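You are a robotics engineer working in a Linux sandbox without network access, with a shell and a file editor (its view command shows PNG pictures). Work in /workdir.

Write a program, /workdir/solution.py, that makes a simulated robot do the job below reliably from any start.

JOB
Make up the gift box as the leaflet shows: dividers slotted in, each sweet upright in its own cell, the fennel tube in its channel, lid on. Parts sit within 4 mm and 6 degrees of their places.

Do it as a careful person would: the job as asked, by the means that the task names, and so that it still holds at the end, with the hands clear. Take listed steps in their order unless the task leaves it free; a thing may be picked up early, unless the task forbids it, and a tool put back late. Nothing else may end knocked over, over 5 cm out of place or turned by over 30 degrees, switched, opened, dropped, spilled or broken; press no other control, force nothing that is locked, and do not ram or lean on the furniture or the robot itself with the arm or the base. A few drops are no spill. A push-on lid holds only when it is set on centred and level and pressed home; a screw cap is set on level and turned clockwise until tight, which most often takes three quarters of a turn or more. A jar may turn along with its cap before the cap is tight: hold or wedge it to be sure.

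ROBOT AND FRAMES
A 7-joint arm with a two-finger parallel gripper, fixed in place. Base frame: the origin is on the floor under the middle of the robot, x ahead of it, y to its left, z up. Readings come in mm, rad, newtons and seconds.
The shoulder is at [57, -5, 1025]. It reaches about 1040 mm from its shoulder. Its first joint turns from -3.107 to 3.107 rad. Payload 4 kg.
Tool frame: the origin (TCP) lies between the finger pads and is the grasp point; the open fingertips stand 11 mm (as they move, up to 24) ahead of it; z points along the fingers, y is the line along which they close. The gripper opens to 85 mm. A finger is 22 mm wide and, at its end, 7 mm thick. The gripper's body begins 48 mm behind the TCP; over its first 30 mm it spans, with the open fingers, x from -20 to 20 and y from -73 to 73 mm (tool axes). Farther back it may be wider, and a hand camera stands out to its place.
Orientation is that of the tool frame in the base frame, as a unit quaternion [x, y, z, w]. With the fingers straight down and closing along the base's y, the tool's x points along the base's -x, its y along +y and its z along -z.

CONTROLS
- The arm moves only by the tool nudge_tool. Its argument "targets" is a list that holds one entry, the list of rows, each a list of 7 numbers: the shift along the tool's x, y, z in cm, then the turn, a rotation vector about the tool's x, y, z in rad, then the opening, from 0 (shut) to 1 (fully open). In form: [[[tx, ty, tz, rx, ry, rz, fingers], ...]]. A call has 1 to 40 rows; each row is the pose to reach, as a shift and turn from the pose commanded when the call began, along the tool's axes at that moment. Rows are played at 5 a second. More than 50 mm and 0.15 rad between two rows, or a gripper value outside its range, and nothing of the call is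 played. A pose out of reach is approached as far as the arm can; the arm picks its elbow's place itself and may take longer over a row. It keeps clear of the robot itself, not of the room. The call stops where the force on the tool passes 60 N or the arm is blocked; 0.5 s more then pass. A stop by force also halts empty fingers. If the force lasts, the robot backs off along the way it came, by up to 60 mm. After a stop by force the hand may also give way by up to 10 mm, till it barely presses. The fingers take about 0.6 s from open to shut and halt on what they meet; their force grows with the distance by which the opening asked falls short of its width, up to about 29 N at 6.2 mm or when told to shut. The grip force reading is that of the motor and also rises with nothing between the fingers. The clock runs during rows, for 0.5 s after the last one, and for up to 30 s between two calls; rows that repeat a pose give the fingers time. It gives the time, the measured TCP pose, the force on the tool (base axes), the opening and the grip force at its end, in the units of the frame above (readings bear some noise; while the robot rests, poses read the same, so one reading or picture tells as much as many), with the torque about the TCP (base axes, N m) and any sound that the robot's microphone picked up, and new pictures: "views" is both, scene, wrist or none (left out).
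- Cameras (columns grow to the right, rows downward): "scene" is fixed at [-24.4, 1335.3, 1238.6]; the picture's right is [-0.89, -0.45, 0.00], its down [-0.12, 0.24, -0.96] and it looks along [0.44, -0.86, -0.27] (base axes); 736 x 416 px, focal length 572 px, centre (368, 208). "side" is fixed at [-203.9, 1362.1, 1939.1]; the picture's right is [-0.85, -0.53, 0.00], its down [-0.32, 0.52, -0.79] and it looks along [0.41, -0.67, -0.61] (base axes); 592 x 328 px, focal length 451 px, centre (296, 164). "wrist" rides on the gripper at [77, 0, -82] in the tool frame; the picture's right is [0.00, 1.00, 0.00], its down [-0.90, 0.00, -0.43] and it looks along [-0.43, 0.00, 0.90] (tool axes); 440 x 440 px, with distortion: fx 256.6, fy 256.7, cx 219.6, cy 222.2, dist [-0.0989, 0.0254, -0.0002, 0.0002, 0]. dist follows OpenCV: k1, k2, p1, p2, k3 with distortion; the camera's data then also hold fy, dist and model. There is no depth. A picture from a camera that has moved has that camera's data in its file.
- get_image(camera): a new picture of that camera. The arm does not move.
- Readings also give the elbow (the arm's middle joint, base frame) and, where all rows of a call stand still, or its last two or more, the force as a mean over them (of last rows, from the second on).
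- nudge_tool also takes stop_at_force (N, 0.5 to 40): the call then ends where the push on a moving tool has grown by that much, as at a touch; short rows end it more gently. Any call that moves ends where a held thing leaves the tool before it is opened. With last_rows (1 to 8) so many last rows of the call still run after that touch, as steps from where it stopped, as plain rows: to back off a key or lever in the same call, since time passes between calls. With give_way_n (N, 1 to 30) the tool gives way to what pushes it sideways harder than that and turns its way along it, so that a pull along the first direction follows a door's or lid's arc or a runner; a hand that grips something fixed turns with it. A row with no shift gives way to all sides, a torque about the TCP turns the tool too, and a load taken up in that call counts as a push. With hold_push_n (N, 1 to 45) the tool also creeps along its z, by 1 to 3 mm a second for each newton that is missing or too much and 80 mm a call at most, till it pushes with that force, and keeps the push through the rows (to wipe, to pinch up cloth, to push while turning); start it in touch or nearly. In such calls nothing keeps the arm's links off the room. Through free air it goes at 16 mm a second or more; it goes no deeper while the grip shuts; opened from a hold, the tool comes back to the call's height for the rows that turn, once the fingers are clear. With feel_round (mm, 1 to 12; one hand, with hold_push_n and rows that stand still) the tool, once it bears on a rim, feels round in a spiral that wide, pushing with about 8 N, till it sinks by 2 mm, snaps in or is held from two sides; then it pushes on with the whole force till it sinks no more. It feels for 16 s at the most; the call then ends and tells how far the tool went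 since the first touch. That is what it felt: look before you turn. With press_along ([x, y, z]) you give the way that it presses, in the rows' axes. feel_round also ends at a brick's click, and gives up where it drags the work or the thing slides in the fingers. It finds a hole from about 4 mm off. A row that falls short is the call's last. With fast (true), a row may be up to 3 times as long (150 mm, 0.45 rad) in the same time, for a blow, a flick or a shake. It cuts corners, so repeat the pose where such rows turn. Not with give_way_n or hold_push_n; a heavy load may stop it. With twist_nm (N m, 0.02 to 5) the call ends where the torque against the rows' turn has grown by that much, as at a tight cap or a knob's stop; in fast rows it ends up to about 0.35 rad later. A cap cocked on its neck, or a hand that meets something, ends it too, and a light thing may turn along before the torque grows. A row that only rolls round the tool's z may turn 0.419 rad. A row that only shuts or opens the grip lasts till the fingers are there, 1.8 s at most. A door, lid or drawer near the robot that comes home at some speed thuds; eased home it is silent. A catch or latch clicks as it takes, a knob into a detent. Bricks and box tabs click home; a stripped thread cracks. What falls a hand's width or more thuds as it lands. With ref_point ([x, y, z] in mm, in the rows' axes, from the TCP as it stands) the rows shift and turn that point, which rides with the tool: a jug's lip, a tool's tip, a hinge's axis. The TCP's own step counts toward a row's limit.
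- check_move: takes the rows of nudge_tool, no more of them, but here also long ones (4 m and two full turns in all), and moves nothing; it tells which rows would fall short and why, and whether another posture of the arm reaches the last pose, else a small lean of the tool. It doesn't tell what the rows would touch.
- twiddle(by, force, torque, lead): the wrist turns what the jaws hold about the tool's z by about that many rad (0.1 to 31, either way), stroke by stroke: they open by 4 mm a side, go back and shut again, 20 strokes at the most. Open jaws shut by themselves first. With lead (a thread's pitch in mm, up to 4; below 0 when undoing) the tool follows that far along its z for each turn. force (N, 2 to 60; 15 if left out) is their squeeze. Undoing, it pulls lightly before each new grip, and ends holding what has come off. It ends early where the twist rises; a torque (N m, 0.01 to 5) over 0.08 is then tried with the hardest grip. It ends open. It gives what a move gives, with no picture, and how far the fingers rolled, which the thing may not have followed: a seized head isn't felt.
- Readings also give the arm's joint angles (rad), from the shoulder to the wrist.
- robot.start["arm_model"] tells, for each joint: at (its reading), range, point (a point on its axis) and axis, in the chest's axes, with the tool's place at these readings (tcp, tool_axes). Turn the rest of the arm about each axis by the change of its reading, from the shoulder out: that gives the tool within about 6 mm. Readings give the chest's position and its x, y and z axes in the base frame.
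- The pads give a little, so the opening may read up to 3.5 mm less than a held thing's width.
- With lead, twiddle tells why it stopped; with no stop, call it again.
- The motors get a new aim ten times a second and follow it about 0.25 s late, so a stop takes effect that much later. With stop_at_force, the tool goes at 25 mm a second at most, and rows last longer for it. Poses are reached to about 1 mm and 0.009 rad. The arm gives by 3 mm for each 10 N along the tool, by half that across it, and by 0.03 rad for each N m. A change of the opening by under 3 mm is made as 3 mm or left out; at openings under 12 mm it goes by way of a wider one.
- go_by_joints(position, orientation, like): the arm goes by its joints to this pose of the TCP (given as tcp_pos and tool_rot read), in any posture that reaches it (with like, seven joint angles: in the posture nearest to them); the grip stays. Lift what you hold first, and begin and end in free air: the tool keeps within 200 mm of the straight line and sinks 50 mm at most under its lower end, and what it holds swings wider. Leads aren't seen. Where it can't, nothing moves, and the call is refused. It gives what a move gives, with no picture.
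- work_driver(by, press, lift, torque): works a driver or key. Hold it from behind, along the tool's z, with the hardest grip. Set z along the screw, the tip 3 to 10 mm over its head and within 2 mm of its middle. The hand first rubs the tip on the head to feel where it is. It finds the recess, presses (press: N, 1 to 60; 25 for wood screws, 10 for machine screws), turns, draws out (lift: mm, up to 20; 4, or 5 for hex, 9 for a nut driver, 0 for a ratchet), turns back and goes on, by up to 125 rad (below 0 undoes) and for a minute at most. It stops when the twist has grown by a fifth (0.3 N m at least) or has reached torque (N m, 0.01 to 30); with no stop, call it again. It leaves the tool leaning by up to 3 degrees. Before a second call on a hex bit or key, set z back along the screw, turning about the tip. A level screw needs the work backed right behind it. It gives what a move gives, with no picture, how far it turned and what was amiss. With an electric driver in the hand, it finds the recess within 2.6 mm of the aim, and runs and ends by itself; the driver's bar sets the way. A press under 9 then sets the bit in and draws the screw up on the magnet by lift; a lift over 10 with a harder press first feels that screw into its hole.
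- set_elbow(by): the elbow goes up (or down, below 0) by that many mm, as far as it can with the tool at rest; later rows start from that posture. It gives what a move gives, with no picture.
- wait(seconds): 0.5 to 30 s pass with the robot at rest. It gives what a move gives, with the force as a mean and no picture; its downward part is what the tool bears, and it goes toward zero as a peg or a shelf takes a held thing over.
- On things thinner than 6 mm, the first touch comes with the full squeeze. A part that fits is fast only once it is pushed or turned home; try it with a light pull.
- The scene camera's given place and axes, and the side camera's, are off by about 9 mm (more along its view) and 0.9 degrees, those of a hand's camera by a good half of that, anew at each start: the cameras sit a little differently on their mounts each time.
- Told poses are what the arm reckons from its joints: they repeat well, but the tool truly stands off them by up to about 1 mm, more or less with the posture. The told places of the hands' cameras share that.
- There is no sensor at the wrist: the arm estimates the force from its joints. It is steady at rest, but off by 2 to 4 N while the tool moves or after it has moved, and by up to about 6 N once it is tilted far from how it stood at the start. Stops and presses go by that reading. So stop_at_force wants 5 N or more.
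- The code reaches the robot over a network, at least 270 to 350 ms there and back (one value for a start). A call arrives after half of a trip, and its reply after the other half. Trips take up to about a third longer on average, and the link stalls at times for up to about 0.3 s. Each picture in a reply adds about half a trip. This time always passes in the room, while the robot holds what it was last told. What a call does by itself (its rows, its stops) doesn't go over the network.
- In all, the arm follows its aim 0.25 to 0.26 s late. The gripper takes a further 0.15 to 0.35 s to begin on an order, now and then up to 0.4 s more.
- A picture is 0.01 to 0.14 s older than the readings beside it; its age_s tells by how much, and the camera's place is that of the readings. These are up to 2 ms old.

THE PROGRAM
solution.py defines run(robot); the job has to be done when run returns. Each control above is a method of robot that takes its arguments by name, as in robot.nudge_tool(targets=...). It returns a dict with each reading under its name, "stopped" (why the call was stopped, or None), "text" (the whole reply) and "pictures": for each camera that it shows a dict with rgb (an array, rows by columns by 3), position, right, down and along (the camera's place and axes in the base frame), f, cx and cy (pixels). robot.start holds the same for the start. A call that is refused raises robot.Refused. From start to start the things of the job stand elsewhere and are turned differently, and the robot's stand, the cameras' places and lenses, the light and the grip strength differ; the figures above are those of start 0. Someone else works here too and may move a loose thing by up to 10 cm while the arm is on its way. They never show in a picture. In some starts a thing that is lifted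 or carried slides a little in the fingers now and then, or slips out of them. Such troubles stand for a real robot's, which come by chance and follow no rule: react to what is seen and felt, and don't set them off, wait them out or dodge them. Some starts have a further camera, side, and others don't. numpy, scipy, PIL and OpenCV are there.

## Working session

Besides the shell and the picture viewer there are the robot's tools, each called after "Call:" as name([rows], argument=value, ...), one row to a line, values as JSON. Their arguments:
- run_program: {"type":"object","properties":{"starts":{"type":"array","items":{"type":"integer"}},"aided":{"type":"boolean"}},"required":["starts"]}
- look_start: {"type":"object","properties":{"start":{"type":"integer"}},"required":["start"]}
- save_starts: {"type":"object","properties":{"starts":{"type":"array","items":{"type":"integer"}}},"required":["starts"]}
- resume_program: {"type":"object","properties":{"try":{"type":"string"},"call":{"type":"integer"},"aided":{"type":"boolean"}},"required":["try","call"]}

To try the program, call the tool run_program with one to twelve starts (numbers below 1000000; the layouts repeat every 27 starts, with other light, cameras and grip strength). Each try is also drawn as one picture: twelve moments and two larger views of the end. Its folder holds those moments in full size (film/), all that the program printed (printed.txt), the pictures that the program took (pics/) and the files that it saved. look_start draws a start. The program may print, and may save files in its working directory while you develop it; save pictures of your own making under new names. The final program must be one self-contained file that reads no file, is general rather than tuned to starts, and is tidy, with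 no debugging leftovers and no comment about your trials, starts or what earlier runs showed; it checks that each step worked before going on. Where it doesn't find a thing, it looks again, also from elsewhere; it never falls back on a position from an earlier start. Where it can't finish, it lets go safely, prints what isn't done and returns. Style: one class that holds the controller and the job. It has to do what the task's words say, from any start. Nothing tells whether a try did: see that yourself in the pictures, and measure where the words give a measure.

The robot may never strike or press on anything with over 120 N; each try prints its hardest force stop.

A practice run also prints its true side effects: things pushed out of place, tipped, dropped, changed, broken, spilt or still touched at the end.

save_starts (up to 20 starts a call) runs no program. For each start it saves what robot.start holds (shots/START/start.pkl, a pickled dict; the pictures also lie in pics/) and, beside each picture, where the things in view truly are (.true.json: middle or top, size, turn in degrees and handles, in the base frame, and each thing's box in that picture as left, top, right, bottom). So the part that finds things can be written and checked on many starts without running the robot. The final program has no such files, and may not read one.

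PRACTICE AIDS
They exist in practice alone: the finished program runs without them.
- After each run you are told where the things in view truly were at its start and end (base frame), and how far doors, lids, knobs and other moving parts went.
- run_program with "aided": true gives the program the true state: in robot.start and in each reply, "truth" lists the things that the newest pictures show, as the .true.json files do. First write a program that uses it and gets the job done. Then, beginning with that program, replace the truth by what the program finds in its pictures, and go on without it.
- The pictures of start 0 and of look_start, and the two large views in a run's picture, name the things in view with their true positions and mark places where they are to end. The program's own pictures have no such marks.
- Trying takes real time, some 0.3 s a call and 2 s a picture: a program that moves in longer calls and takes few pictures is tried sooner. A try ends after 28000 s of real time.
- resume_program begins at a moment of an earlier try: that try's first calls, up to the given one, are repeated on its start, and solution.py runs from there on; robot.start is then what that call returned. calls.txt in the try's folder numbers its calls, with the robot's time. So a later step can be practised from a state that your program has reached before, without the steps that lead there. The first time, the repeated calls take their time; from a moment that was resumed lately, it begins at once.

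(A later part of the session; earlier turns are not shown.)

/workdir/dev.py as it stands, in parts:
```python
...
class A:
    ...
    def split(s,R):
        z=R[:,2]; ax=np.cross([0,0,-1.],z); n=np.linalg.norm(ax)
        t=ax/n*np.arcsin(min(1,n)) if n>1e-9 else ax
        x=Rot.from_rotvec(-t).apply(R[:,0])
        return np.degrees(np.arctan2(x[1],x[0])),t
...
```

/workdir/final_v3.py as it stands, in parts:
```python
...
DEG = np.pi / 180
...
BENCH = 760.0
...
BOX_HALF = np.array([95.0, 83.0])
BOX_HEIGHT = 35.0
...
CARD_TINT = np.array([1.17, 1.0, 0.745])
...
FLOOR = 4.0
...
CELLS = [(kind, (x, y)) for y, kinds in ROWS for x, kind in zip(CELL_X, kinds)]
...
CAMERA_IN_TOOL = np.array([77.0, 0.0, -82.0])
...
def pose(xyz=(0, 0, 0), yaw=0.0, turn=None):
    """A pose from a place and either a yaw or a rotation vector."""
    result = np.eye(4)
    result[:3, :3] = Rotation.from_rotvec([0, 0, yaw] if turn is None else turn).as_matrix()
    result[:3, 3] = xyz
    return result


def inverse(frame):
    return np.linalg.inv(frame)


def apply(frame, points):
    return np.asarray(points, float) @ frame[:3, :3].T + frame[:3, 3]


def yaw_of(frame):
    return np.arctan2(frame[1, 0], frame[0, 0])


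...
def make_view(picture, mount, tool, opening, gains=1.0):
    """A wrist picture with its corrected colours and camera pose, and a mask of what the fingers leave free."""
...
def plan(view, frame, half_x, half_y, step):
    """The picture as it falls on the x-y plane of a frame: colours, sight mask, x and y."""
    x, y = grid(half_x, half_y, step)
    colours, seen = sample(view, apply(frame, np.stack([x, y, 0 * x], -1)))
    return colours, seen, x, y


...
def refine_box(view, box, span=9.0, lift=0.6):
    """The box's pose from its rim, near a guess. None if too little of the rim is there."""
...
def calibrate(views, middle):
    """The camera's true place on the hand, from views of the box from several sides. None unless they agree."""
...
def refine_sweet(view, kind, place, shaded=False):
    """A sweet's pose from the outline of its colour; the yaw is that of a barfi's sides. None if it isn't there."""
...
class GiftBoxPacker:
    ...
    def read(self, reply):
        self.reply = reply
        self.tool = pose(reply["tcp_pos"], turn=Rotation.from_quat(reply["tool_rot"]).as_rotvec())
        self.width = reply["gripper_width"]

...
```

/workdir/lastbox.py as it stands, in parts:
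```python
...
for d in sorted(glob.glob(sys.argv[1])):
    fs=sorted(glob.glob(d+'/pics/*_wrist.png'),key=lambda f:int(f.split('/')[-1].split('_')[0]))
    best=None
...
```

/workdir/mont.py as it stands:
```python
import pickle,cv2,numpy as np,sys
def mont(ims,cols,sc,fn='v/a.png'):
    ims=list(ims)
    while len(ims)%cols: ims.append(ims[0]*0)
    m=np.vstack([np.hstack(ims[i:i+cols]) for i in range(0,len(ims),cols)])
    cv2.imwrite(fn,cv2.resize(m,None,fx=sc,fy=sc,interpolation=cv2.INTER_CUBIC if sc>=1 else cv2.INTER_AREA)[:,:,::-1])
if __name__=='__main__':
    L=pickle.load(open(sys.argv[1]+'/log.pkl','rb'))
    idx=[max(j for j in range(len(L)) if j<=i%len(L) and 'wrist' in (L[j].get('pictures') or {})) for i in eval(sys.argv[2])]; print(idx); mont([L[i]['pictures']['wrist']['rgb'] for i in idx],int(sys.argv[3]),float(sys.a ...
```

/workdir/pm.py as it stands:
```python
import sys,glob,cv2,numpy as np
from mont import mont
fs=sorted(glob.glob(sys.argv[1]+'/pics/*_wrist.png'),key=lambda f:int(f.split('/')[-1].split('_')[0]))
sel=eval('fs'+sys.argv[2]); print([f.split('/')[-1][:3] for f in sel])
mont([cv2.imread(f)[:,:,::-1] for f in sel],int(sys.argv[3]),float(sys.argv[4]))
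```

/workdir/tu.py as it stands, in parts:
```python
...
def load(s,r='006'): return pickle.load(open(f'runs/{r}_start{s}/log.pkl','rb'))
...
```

```bash
cd /workdir && cat > heights.py <<'E'
import sys,glob,json,numpy as np,re
sym=[(290,'F'),(188,'n'),(176,'d'),(234,'.'),(156,'g'),(171,'h'),(138,'t'),(152,'u'),(211,'c'),(275,'L'),(215,'R'),(195,'S'),(390,'V'),(208,'k')]
for d in sorted(glob.glob(sys.argv[1])):
    fs=sorted(glob.glob(d+'/pics/*_wrist.json'),key=lambda f:int(f.split('/')[-1].split('_')[0]))
    z=[json.load(open(f))['position'][2]-760 for f in fs]
    s=''
    for v in z[14:]:
        h,c=min(sym,key=lambda e:abs(e[0]-v)); s+=(' ' if c=='F' else '')+(c if abs(h-v)<3.2 else '(%d)'%v)
    print(d[-4:],s)
E
python3 heights.py "runs/06[03]_start*"
```

```text
3011  Fndd.ndd.n.(199). F.... F...(179)dd.nd.nd. Fng..SSSSSS Fngh. Fngh. Fngh. Fngh.. Fngh.. Fngh. Fngh. Fngh. Fngh.h.. Fngh. Fngh. Fngh.h. Fntu.c. FLd(183)(182)g.
3012  (296)Sdd(241)Sdd(240)Sd(240)Sdd(240)Sd(240) (296)Sgh(240)(241) (295)Sgh(240)(240) (295)Sgh(240) (294)Sgh(241) (295)Sgh(240)(240) (296)Sgh(241) (296)Sgh(240)(240) (295)Sgh(241) (296)Sgh(240) (294)Sgh(240) (296)Sgh(240) (295)Sgh(240)(241) (295)Stu(241)u(240)R(240) (296)(281)dn(182)g(240)
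3013  Fnd.ndd.ndd.ndd.ndd. Fngh.h.. Fngh. Fngh. Fngh.. Fngh.h.. Fngh.. Fngh. Fng..SSSSSS Fngh. Fngh. Fngh.h.. Fngh. Fngh.h.. Fntu.u.c. FLd(184)(183)(162).ccc.. FLd(184)(183)g.
3014  Fnd.ndd.ndd.ndd.ndd. Fngh.. Fngh. Fngh. Fngh.. Fngh.. Fngh. Fngh. Fngh... Fngh.h.. Fngh. Fngh.. Fngh.h. Fntu.c. FL(180)nn(162).
3015  Fndd.ndd.ndd.ndd.ndd. Fngh.. Fngh. Fngh. Fngh. Fngh. Fngh.. Fngh.. Fngh.. Fngh.. Fngh.h.. Fngh. Fngh. Fntg.u.c. FLS(202)(201)d.
3016  Fndd.ndd.ndd.ndd.nd. Fngh.. Fngh. Fngh.. Fngh. Fngh. Fngh.. Fngh. Fngh. Fng..SSSSSS Fngh.h.. Fngh. Fngh.. Fngh.h.... Fntu.c. FLd(183)(183)g.
3017  Fnd.ndd.ndd.ndd.ndd. Fngh. Fngh. Fngh... Fngh. Fngh.. Fngh. Fngh. Fngh. Fngh... Fngh.. Fngh. Fngh.h.. Fntu.u.c. FLd(183)(182)g.
3018  (300)(199)d(247)(199)d(246)(200)dd(246)(200)dd(246)(199)d(246) (301)(200)gh(247) (302)(200)gh(246) (302)(200)gh(247)(246) (302)(200)g(246) (301)(200)gh(246) (301)(200)gh(246)(247)(246) (301)(200)gh(247) (301)(199)gh(246)(246) (302)(200)gh(247)(246) (301)(200)gh(246)h(247) (302)(200)gh(246) (302)(200)gh(246) (301)(200)gh(246) (301)(198)tu(246)(223)(247)(246) (301) Fd(184)(183)g(246)
3019  Fndd.ndd.ndd.ndd.ndd. Fngh. Fngh. Fngh.. Fngh.. Fngh. Fngh. Fngh. Fngh.. Fngh. Fn(161)d.d................
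3020  Fndd.nd.ndd.ndd.ndd. Fngh.h. Fngh. Fngh. Fngh. Fngh.h. Fngh.. Fngh. Fngh. Fngh. Fngh. Fngh.h. Fngh.h.. Fntu.u.c. FLS(198)Sh.
3021  Fnd.nd.nd.ndd.ndd. Fngh.. Fngh. Fngh. Fngh. Fngh. Fngh. Fngh. Fngh. Fngh.h.. Fngh. Fngh.. Fngh.h. Fntu.c. FL(182)nn(164).
3022  Fndd.ndd.ndd.ndd.ndd. Fngh. Fngh.. Fngh. Fngh. Fngh.. Fngh. Fngh.. Fngh.. Fngh. Fngh. Fngh.. Fngh.h. Fntu.c. FLnSS(167).
3023  Fndd.ndd.ndd.ndd.ndd. Fngh. Fngh. Fngh. Fngh.h. Fngh. Fngh.. Fngh.. Fngh.h. Fngh.h. Fngh.h. Fngh.h.. Fngh.h. Fntu.u.c.. FL(182)nn(164).
3024  (294)Sdd(239)Sdd(239)Sdd(239)Sdd(239)Sdd(239) (294)Sgh(239) (294)Sgh(239)(239) (294)Sgh(239) (294)Sgh(239)(239) (293)Sgh(238) (294)Sgh(239) (294)Sgh(239)(239) (295)Sgh(239)(239) (295)Sgh(239) (294)Sgh(239) (295)Sgh(239) (295)Sgh(239)h(239)(239) (295)(191)tu(239)R(239) (294)(281)nSSh(239)
3025  Fndd.ndd.ndd.ndd.ndd. Fngh. Fngh. Fngh. Fngh.. Fngh.. Fngh.. Fngh. Fngh.. Fngh.h. Fngh. Fngh. Fngh.h... Fntu.u.c. FLdnn(162).
3026  Fnd.nd.nd.nd.nd. Fngh.h. Fngh. Fngh.. Fngh. Fngh. Fngh. Fngh. Fngh. Fngh... Fngh. Fngh. Fngh.h. Fntu.c. FL(181)nn(162).
3027  Fndd.ndd.ndd.ndd.ndd. Fngh... Fngh. Fngh. Fngh. Fngh.. Fngh... Fngh. Fngh.. Fngh.h.. Fngh. Fngh.. Fngh.h. Fntu.u.c. FLS(201)(200)d.
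3028  Fndd.ndd.ndd.ndd.ndd. Fngh. Fngh. Fngh.h. Fngh.. Fngh.. Fngh. Fngh.h. Fng. Fngh. Fngh.h.. Fngh.h. Fngh.h. Fngh.h. Fntu.u.c. FL(184)(191)(191)(165).
3029  (295)Sd(241)Sdd(241)Sdd(240)Sd(241)Sdd(240) (296)Sgh(240) (296)Sgh(240) (295)Sgh(241) (296)Sgh(241)(240) (295)Sgh(241)(241) (296)Sgh(240) (296)Sgh(240) (295)Sgh(241)(241) (296)Sgh(241)h(241) (296)Sgh(241)(241) (296)Sgh(240)(241) (295)Sgh(241)h(241) (295)Stu(241)R(241) (296)(282)d(182)(182)g(241)
3030  (285)(183)hh(229)(182)h(230)(183)hh(230)(182)hh(230)(182)h(230) (285)(183)u(166)(230)(230)(230) (285)(183)u(166)(230) (285)(184)u(166)(229)(230) (285)(184)u(167)(229)(167)(229)(230) (285)(184)u(167)(230)(166)(230)(230) (284)(184)u(166)(230) (285)(184)u(166)(229) (285)(183)u(166)(229)(230) (284)(184)u(167)(230)(230) (284)(184)u(166)(230)(230)(230)(230) (285)(183)u(166)(229) (284)(184)u(166)(230)(167)(229)(230) (285)(181)(134)(148).k(230)(230) (284)(271)h(179)du(230)
```

```bash
cd /workdir && cat > ends.txt <<'E'
3011|593 105 104|594 105|609 86 576 31 641 142|564 74 -75 598 129 -76 631 186 -75|663 53 585 174 553 119
3012|639 111 -83|640 112|625 133 665 183 585 81|591 36 -82 670 138 -82 630 87 -83|573 171 675 92 636 41
3013|618 135 3|619 135|644 82 547 167 595 123|641 125 -86 594 168 -86 689 83 -89|554 75 688 127 639 169
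3014|633 166 111|633 166|652 148 624 90 678 209|661 250 -69 608 133 -68 635 191 -68|710 122 592 176 617 234
3015|632 176 -13|633 176|641 116 607 172 572 224|651 160 -102 616 215 -103 685 107 -102|553 138 695 151 660 204
3016|631 67 100|631 67|645 48 608 -7 681 100|601 38 -79 637 93 -80 673 146 -82|592 84 627 137 697 9
3017|587 50 17|587 50|511 62 568 33 625 4|668 17 -73 611 46 -73 554 77 -73|537 -23 655 60 597 89
3018|595 82 -41|595 82|570 90 573 24 566 153|604 57 -42 601 124 -41 609 -5 -131|634 94 637 27 505 84
3020|691 242 -111|692 242|629 240 748 293 688 267|613 197 -111 671 224 -110 731 249 -110|661 327 716 207 656 180
3021|698 95 141|698 95|716 154 730 24 722 89|693 54 -128 686 117 -38 679 182 -39|786 96 657 83 651 147
3022|600 192 -160|600 192|562 238 617 211 677 183|516 223 -70 575 194 -71 634 166 -69|647 268 531 180 590 152
3023|646 107 -14|647 107|621 102 587 157 654 47|633 145 -103 666 90 -103 700 35 -104|566 65 709 80 677 135
3024|680 167 -128|681 167|749 200 685 192 620 184|593 147 -37 722 164 -37 658 155 -37|693 128 628 119 676 255
3025|656 86 82|657 86|613 22 715 102 663 63|619 68 -98 670 108 -97 721 149 -101|705 12 675 153 624 114
3026|561 181 56|561 181|556 157 621 167 493 144|647 206 -34 584 194 -34 519 183 -33|568 93 544 220 609 232
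3027|708 164 84|708 164|767 181 665 99 716 140|772 226 -96 721 185 -96 670 144 -96|756 89 726 231 677 190
3028|628 202 -6|629 202|644 144 562 245 604 196|649 189 -96 609 240 -96 690 139 -96|553 152 695 185 656 235
3029|585 91 -66|585 91|565 107 588 167 542 48|584 65 -66 608 125 -66 561 4 -66|504 129 603 23 626 84
3030|602 78 5|603 78|531 108 581 68 631 22|577 114 -87 625 69 -83 675 28 -86|539 14 670 73 622 114
E
cat > st.py <<'E'
import sys,numpy as np,collections
np.set_printoptions(precision=1,suppress=True)
CELL_X=(-69,-23,23,69)
ROWS=((35,("laddu","barfi","peda","pink")),(-11,("pink","laddu","barfi","peda")),(-57,("peda","pink","laddu","barfi")))
D=collections.defaultdict(list); big=[]
for line in open('ends.txt'):
    p=[np.array(s.split(),float) for s in line.split('|')]
    b=p[1];a=np.radians(b[2]);R=np.array([[np.cos(a),np.sin(a)],[-np.sin(a),np.cos(a)]])
    for kind,v in (("laddu",p[3].reshape(3,2)),("barfi",p[4].reshape(3,3)),("peda",p[5].reshape(3,2))):
        cells=np.array([(x,y) for y,k in ROWS for x,kk in zip(CELL_X,k) if kk==kind])
        for s in v:
            q=R@(s[:2]-b[:2]); c=cells[np.linalg.norm(cells-q,axis=1).argmin()]
            D[kind,tuple(map(int,c))].append((*(q-c),*(R.T@(q-c))))
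            if np.linalg.norm(q-c)>2.6: big.append((int(p[0][0]),kind,c,q-c))
for k,v in D.items(): v=np.array(v); print(k,'box',v[:,:2].mean(0),v[:,:2].std(0),'base',v[:,2:].mean(0),'max %.1f'%np.hypot(v[:,0],v[:,1]).max())
for b in big: print(*b)
E
python3 st.py; grep -n "def refine_sweet" -A42 p1.py; cat ev2.py | head -40
```

```text
('laddu', (-23, -11)) box [0.2 0.5] [0.7 1. ] base [-0.4  0.7] max 3.1
('laddu', (-69, 35)) box [ 0.2 -0.2] [0.7 0.9] base [-0.3 -0.1] max 1.7
('laddu', (23, -57)) box [-0.1  0.4] [1.1 1.1] base [-0.4  0.5] max 3.1
('barfi', (-23, 35)) box [0.3 0.2] [0.9 1. ] base [-0.1  0. ] max 3.3
('barfi', (23, -11)) box [-0.1 -0.1] [0.7 0.8] base [-0.4 -0.3] max 2.0
('barfi', (69, -57)) box [-0.1  0.7] [1.  0.8] base [-0.5  0.4] max 2.8
('peda', (-69, -57)) box [0.7 0.2] [1.  1.6] base [-0.4 -0.1] max 3.5
('peda', (69, -11)) box [-0.2  0.3] [0.9 1.2] base [-1.  -0.1] max 3.2
('peda', (23, 35)) box [-0.  -0.4] [0.9 0.9] base [-0.4 -0.1] max 2.5
3013 laddu [ 23 -57] [0.2 2.7]
3016 peda [ 69 -11] [0.6 2.8]
3018 peda [ 69 -11] [-1.2 -3. ]
3022 laddu [ 23 -57] [-3.   0.8]
3023 peda [-69 -57] [ 1.5 -3.1]
3025 barfi [ 69 -57] [2.4 1.4]
3025 peda [-69 -57] [ 2.5 -1.8]
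3030 laddu [-23 -11] [1.2 2.9]
3030 barfi [-23  35] [1.2 3. ]
631:def refine_sweet(view, kind, place, shaded=False):
632-    """A sweet's pose from the outline of its colour; the yaw is that of a barfi's sides. None if it isn't there."""
633-    step = 0.4
634-    top_only = kind == "barfi" and not shaded
635-    colours, seen, x, y = plan(view, pose(place + [0, 0, SWEET_SEEN_AT[kind] + 6 * top_only]), 30, 30, step)
636-    colours = cv2.GaussianBlur(colours, (0, 0), 1.5)
637-    like = likeness(colours, kind, 2.5 if shaded else 1.5) * seen
638-    core = (like > 0.5) & (np.hypot(x, y) < 13)
639-    if core.sum() * step ** 2 < 100:
640-        return None
641-    if top_only:
642-        brightness = colours.sum(2)
643-        like *= ramp(brightness / np.median(brightness[core]), 0.45, 0.65)
644-
645-    def template(u, v):
646-        r = np.hypot(u, v)
647-        return [(np.clip((15.8 - r) / 3, -1, 1) * (r > 10) * (r < 21)).astype(np.float32)]
648-
649-    score, _ = sweep([like], template, 21, step, [0.0])
650-    at = np.unravel_index(np.argmax(np.where(np.hypot(x, y) < 9, score, -np.inf)), score.shape)
651-    offsets = (x - x[at]) + 1j * (y - y[at])
652-    r = np.abs(offsets)
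653-    refine_sweet.body = like[(r > 9) & (r < 12.5)].mean() - like[(r > 19) & (r < 22)].mean()  # DBG
654-    if like[(r > 9) & (r < 12.5)].mean() - like[(r > 19) & (r < 22)].mean() < 0.5:
655-        return None
656-    yaw = np.angle(-np.sum((like * offsets ** 4)[r < 19])) / 4
657-    return pose(place + [x[at], y[at], 0], yaw)
658-
659-
660-def shows_cup(view, kind, cell):
661-    """Whether a broad patch of paper cup shows in a cell, as it does when the sweet isn't upright."""
662-    colours = plan(view, cell @ pose((0, 0, DIVIDER_HEIGHT + 2)), 18, 18, 0.5)[0]
663-    white = likeness(colours, "white") * (1 - likeness(colours, kind)) * ramp(colours.min(2), 60, 100)
664-    broad = cv2.morphologyEx(white, cv2.MORPH_OPEN, cv2.getStructuringElement(cv2.MORPH_ELLIPSE, (11, 11)))
665-    return broad.sum() * 0.5 ** 2 > 60
666-
667-
668-def ground_at(view, place):
669-    """The height that a loose sweet stands at: that of the tray where bare steel is round it, else of the bench."""
670-    colours, seen, x, y = plan(view, pose(place), 28, 28, 2.0)
671-    saturation = 1 - colours.min(2) / (colours.max(2) + 1)
672-    return TRAY if np.mean(saturation[seen & (np.hypot(x, y) > 23)] < 0.22) > 0.35 else BENCH
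673-
"""Summary of dev runs from their debug logs."""
import sys,glob,re,numpy as np
for d in sorted(glob.glob('runs/%s_start*'%sys.argv[1])):
    t=open(d+'/dbg.txt').read(); o=[d[14:]]
    F={}
    for n,s in re.findall(r'find ([a-z ]+?) (-?[\d.]+) \[',t): F.setdefault(n.split()[0],[]).append(float(s))
    o.append(' '.join('%s%.2f'%(k[:3],min([x for x in v if x>0] or [0]))+('x%d'%sum(x==0 for x in v) if 0 in v else '') for k,v in F.items()))
    o.append('lost:'+','.join(re.findall(r'LOST (\w+)',t)))
    o.append('slides %d gone %d thereNone %d heldNone %d boxNone %d calib %d'%(t.count(' slide '),t.count('GONE'),t.count('there None'),t.count('held None'),t.count('box None'),t.count('calib')))
    last={}
    for k,c,x,y,a,b in re.findall(r'sweet\? (\w+) (\([^)]*\)) \(\[ *(\S+) +(\S+) *\] (\S+) (\S+)\)',t): last[c]=(np.hypot(float(x),float(y)),abs(float(a)),float(b))
    if last: v=np.array(list(last.values())); o.append('sw %d %.1f %.1f body%.2f'%(len(v),v[:,0].max(),v[:,1].max(),v[:,2].min()))
    tu=re.findall(r'tube\? \[ *(\S+) +(\S+)',t); o.append('tube %s'%(tu[-1],) if tu else '')
    print(*o)
```

```bash
cd /workdir && grep -n "def make_view" -A26 p1.py; grep -n "^def calibrate" -A30 p1.py
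```

```text
211:def make_view(picture, mount, tool, opening, gains=1.0):
212-    """A wrist picture with its corrected colours and camera pose, and a mask of what the fingers leave free."""
213-    told = pose(picture["position"])
214-    axes = np.column_stack([picture["right"], picture["down"], picture["along"]])
215-    told[:3, :3] = Rotation.from_matrix(axes).as_matrix()
216-    rgb = balanced(np.asarray(picture["rgb"], np.float32), gains)
217-    view = SimpleNamespace(
218-        rgb=rgb, told=told, camera=told @ mount, tool=tool,
219-        lens=np.array([[picture["f"], 0, picture["cx"]],
220-                       [0, picture.get("fy", picture["f"]), picture["cy"]], [0, 0, 1]]),
221-        dist=np.array(picture.get("dist", np.zeros(5)), float),
222-        free=np.zeros(rgb.shape[:2], np.uint8))
223-    view.free[2:int(0.9 * rgb.shape[0]), 2:-2] = 1
224-    tip = tip_length(opening)
225-    for side in (-1, 1):
226-        inner = side * (opening / 2 - 2)
227-        hide(view, apply(tool, corners((-13, 13), (inner, inner + side * 17), (tip + 2, tip - 45))))
228-        hide(view, apply(tool, corners((-20, 20), (inner - side * 8, side * 75), (tip - 47, -48))))
229-    return view
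230-
231-
232-def project(view, points):
233-    """The pixels that points fall on."""
234-    local = apply(inverse(view.camera), points)
235-    depth = np.maximum(local[..., 2], 1.0)
236-    x, y = local[..., 0] / depth, local[..., 1] / depth
237-    r2 = np.minimum(x * x + y * y, 2.5)
478:def calibrate(views, middle):
479-    """The camera's true place on the hand, from views of the box from several sides. None unless they agree."""
480-    def remounted(view, mount):
481-        return altered(view, camera=view.told @ mount)
482-
483-    def solved(change):
484-        return (rough @ pose(change[:3], turn=change[3:6] / 200),
485-                pose((*box[:2, 3] + change[6:8], BENCH), yaw_of(box) + change[8] / 200))
486-
487-    def misfits(change):
488-        mount, place = solved(change)
489-        return [edge_errors(view.told @ mount, aligned(place, fit.pose), fit.hits) for view, fit in sightings]
490-
491-    # The camera is most off along its view, which makes the box look too large or too small.
492-    rough = max((pose((0, 0, ahead)) for ahead in range(-30, 31, 6)),
493-                key=lambda mount: sum(search_box(remounted(view, mount), middle, 30)[0] for view in views[:2]))
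494-    views = [remounted(view, rough) for view in views]
495-    fits = [refine_box(view, search_box(view, middle, 30)[1], 12.0, 4.0) for view in views]
496-    sightings = [(view, fit) for view, fit in zip(views, fits) if fit is not None]
497-    if len(sightings) < 4:
498-        return None
499-    box = sightings[0][1].pose
500-    change = least_squares(lambda c: np.concatenate(misfits(c) + [0.05 * c[:6]]), np.zeros(9),
501-                           loss="soft_l1", f_scale=0.3).x
502-    worst = max(np.median(np.abs(errors)) for errors in misfits(change))
503-    calibrate.info = (len(sightings), rough[2, 3], solved(change)[0][:3, 3], turn_of(solved(change)[0]) / DEG, worst)  # DBG
504-    return solved(change)[0] if worst < 0.5 else None
505-
506-
507-# ---------------------------------------------------------------- the dividers
508-
```

```bash
cd /workdir && cat > vs.py <<'E'
import sys,glob,json,cv2,numpy as np
from multiprocessing import Pool
exec(open('final_v3.py').read())
np.set_printoptions(precision=1,suppress=True,linewidth=200)
LAST=dict(zip([3011,3012,3013,3014,3015,3016,3017,3018,3020,*range(3021,3031)],[380,368,429,395,394,434,392,401,336,347,372,363,379,393,330,417,360,385,459]))
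def load(f,mount,gains=1.0):
    j=json.load(open(f.replace('.png','.json'))); j['rgb']=cv2.imread(f)[:,:,::-1]
    cam=pose(j['position']); cam[:3,:3]=Rotation.from_matrix(np.column_stack([j['right'],j['down'],j['along']])).as_matrix()
    c=pose(CAMERA_IN_TOOL); c[:3,:3]=Rotation.from_matrix(np.column_stack([[0,1,0],[-.9,0,-.43],[-.43,0,.9]])).as_matrix()
    return make_view(j,mount,cam@inverse(c),85,gains)
def one(line):
    p=[np.array(s.split(),float) for s in line.split('|')]; n=int(p[0][0]); b=p[1]
    d=glob.glob('runs/06[03]_start%d'%n)[0]
    fs=sorted(glob.glob(d+'/pics/*_wrist.png'),key=lambda f:int(f.split('/')[-1].split('_')[0]))
    box=pose((b[0],b[1],BENCH),b[2]*DEG)
    v=load(fs[4],np.eye(4)); colours,seen,_,_=plan(v,box,*BOX_HALF-25,2.0); colours=colours[seen&(colours.max(2)<240)]+1
    gains=CARD_TINT/np.median(colours/colours[:,1:2],axis=0)
    mount=calibrate([load(f,np.eye(4),gains) for f in fs[6:12]],apply(box,(0,0,BOX_HEIGHT)))
    if mount is None: return n,None
    v=load(d+'/pics/%03d_wrist.png'%LAST[n],mount,gains)
    fit=refine_box(v,box,6.0); seenbox=pose((*fit.pose[:2,3],BENCH),yaw_of(fit.pose))
    T=np.vstack([p[3].reshape(3,2),p[4].reshape(3,3)[:,:2],p[5].reshape(3,2)])
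    out=[]
    for kind,cell in CELLS:
        place=seenbox@pose((*cell,FLOOR)); s=refine_sweet(v,kind,place[:3,3]); o=apply(inverse(place),s[:3,3])[:2]
        tp=box@pose((*cell,FLOOR)); t=T[np.linalg.norm(T-tp[:2,3],axis=1).argmin()]
        out.append((*o,*(apply(inverse(tp),(*t,0))[:2] if kind!='pink' else (np.nan,np.nan))))
    return n,np.array(out)
R=Pool(6).map(one,open('ends.txt').read().splitlines())
A=[]
for n,o in R:
    if o is None: print(n,'no calib');continue
    e=o[:,2:]-o[:,:2]; A.append(o)
    print(n,'seen max %.1f pink %.1f'%(np.hypot(*o[:,:2].T).max(),np.hypot(*o[np.isnan(o[:,2]),:2].T).max()),'true-seen mean',np.nanmean(e,0),'std',np.nanstd(e,0),'max %.1f'%np.nanmax(np.hypot(*e.T)))
A=np.array(A); print(np.nanmean(A[:,:,2:]-A[:,:,:2],0).T); r=np.hypot(A[...,0],A[...,1]).ravel(); print([(t,(r>t).sum()) for t in (1.5,1.8,2.0,2.2,2.4)],len(r))
E
python3 vs.py 2>&1 | grep -v Warn
```

```text
  A=np.array(A); print(np.nanmean(A[:,:,2:]-A[:,:,:2],0).T); r=np.hypot(A[...,0],A[...,1]).ravel(); print([(t,(r>t).sum()) for t in (1.5,1.8,2.0,2.2,2.4)],len(r))
3011 seen max 1.3 pink 1.1 true-seen mean [0.8 0.4] std [0.6 0.6] max 1.9
3012 seen max 2.2 pink 1.4 true-seen mean [-0.9  0. ] std [0.7 0.3] max 1.7
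3013 seen max 2.3 pink 0.6 true-seen mean [-0.4  0.3] std [0.6 0.7] max 1.6
3014 seen max 1.6 pink 1.2 true-seen mean [0.3 0. ] std [0.5 0.6] max 1.2
3015 seen max 2.4 pink 2.0 true-seen mean [-0.8  0.8] std [0.9 0.9] max 3.4
3016 seen max 2.0 pink 1.3 true-seen mean [0.8 0.5] std [0.6 0.5] max 1.8
3017 seen max 2.0 pink 1.6 true-seen mean [-0.4  0.5] std [0.6 0.3] max 1.3
3018 seen max 2.2 pink 2.0 true-seen mean [-0.5  0.3] std [1.  0.6] max 2.1
3020 seen max 2.4 pink 2.4 true-seen mean [ 0.  -0.9] std [0.7 0.5] max 1.8
3021 seen max 1.8 pink 1.1 true-seen mean [ 0.6 -0.2] std [0.6 0.4] max 1.9
3022 seen max 2.0 pink 1.6 true-seen mean [-0.4 -0.4] std [0.5 0.8] max 1.7
3023 seen max 2.3 pink 2.0 true-seen mean [-0.   0.1] std [0.9 0.6] max 2.4
3024 seen max 2.2 pink 1.7 true-seen mean [0.1 0.1] std [0.7 0.5] max 1.7
3025 seen max 2.3 pink 2.3 true-seen mean [1.1 0.5] std [0.6 0.7] max 2.1
3026 seen max 1.8 pink 1.6 true-seen mean [0.4 0.9] std [0.5 0.4] max 1.6
3027 seen max 2.0 pink 2.0 true-seen mean [0.1 0.4] std [0.6 0.5] max 1.7
3028 seen max 2.2 pink 2.2 true-seen mean [-0.7  1. ] std [0.6 0.8] max 2.5
3029 seen max 2.3 pink 2.3 true-seen mean [-0.1  0. ] std [0.7 0.5] max 1.3
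3030 seen max 2.0 pink 1.3 true-seen mean [0.1 0.5] std [0.5 0.7] max 1.4
[[ 0.2  0.3 -0.3  nan  nan  0.3 -0.2 -0.6  0.8  nan -0.1 -0.3]
 [-0.   0.3 -0.2  nan  nan  0.4  0.3  0.2  0.4  nan  0.4  0.7]]
[(1.5, np.int64(64)), (1.8, np.int64(31)), (2.0, np.int64(29)), (2.2, np.int64(6)), (2.4, np.int64(1))] 228
```

```bash
cd /workdir && python3 - <<'E'
import glob,json
fs=sorted(glob.glob('runs/063_start3028/pics/*_wrist.json'),key=lambda f:int(f.split('/')[-1].split('_')[0]))
z=[json.load(open(f))['position'][2]-760 for f in fs]
print([i for i in range(20,len(z)-1) if abs(z[i]-156)<3 and z[i+1]>225 and abs(z[i-1]-188)<3])
E
python3 pm.py runs/063_start3028 "[81:89]" 4 0.7
```

```text
[78]
['254', '255', '261', '266', '268', '269', '270', '276']
```

View /workdir/v/a.png

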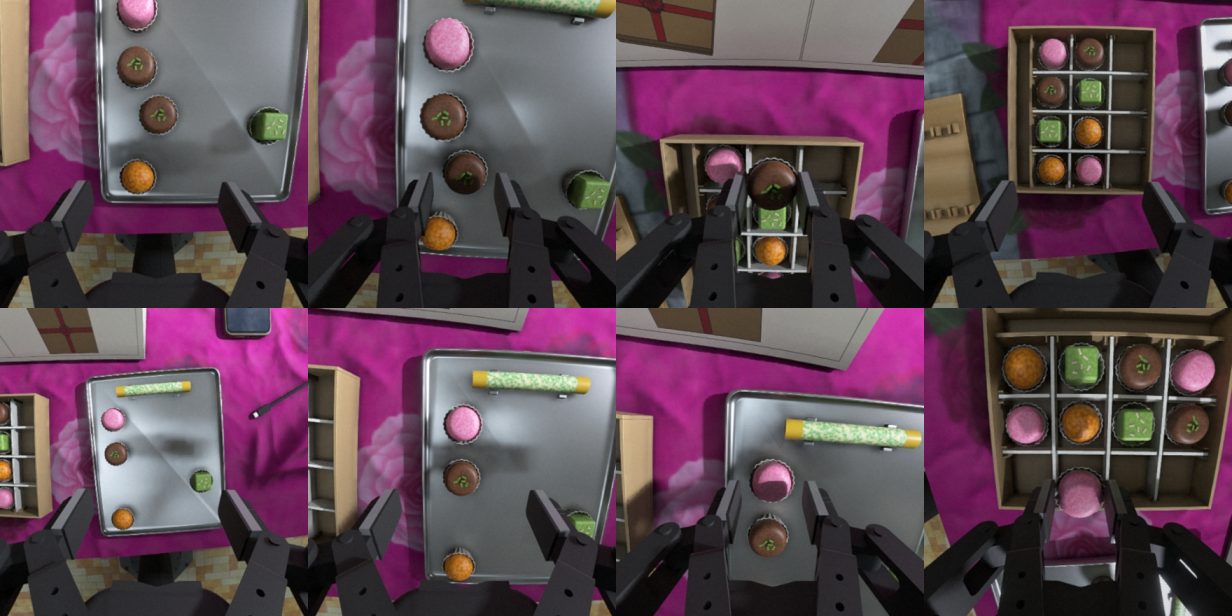

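```bash
cd /workdir && python3 pm.py runs/063_start3028 "[76:81]" 5 0.6
```

```text
['248', '249', '250', '251', '253']
```

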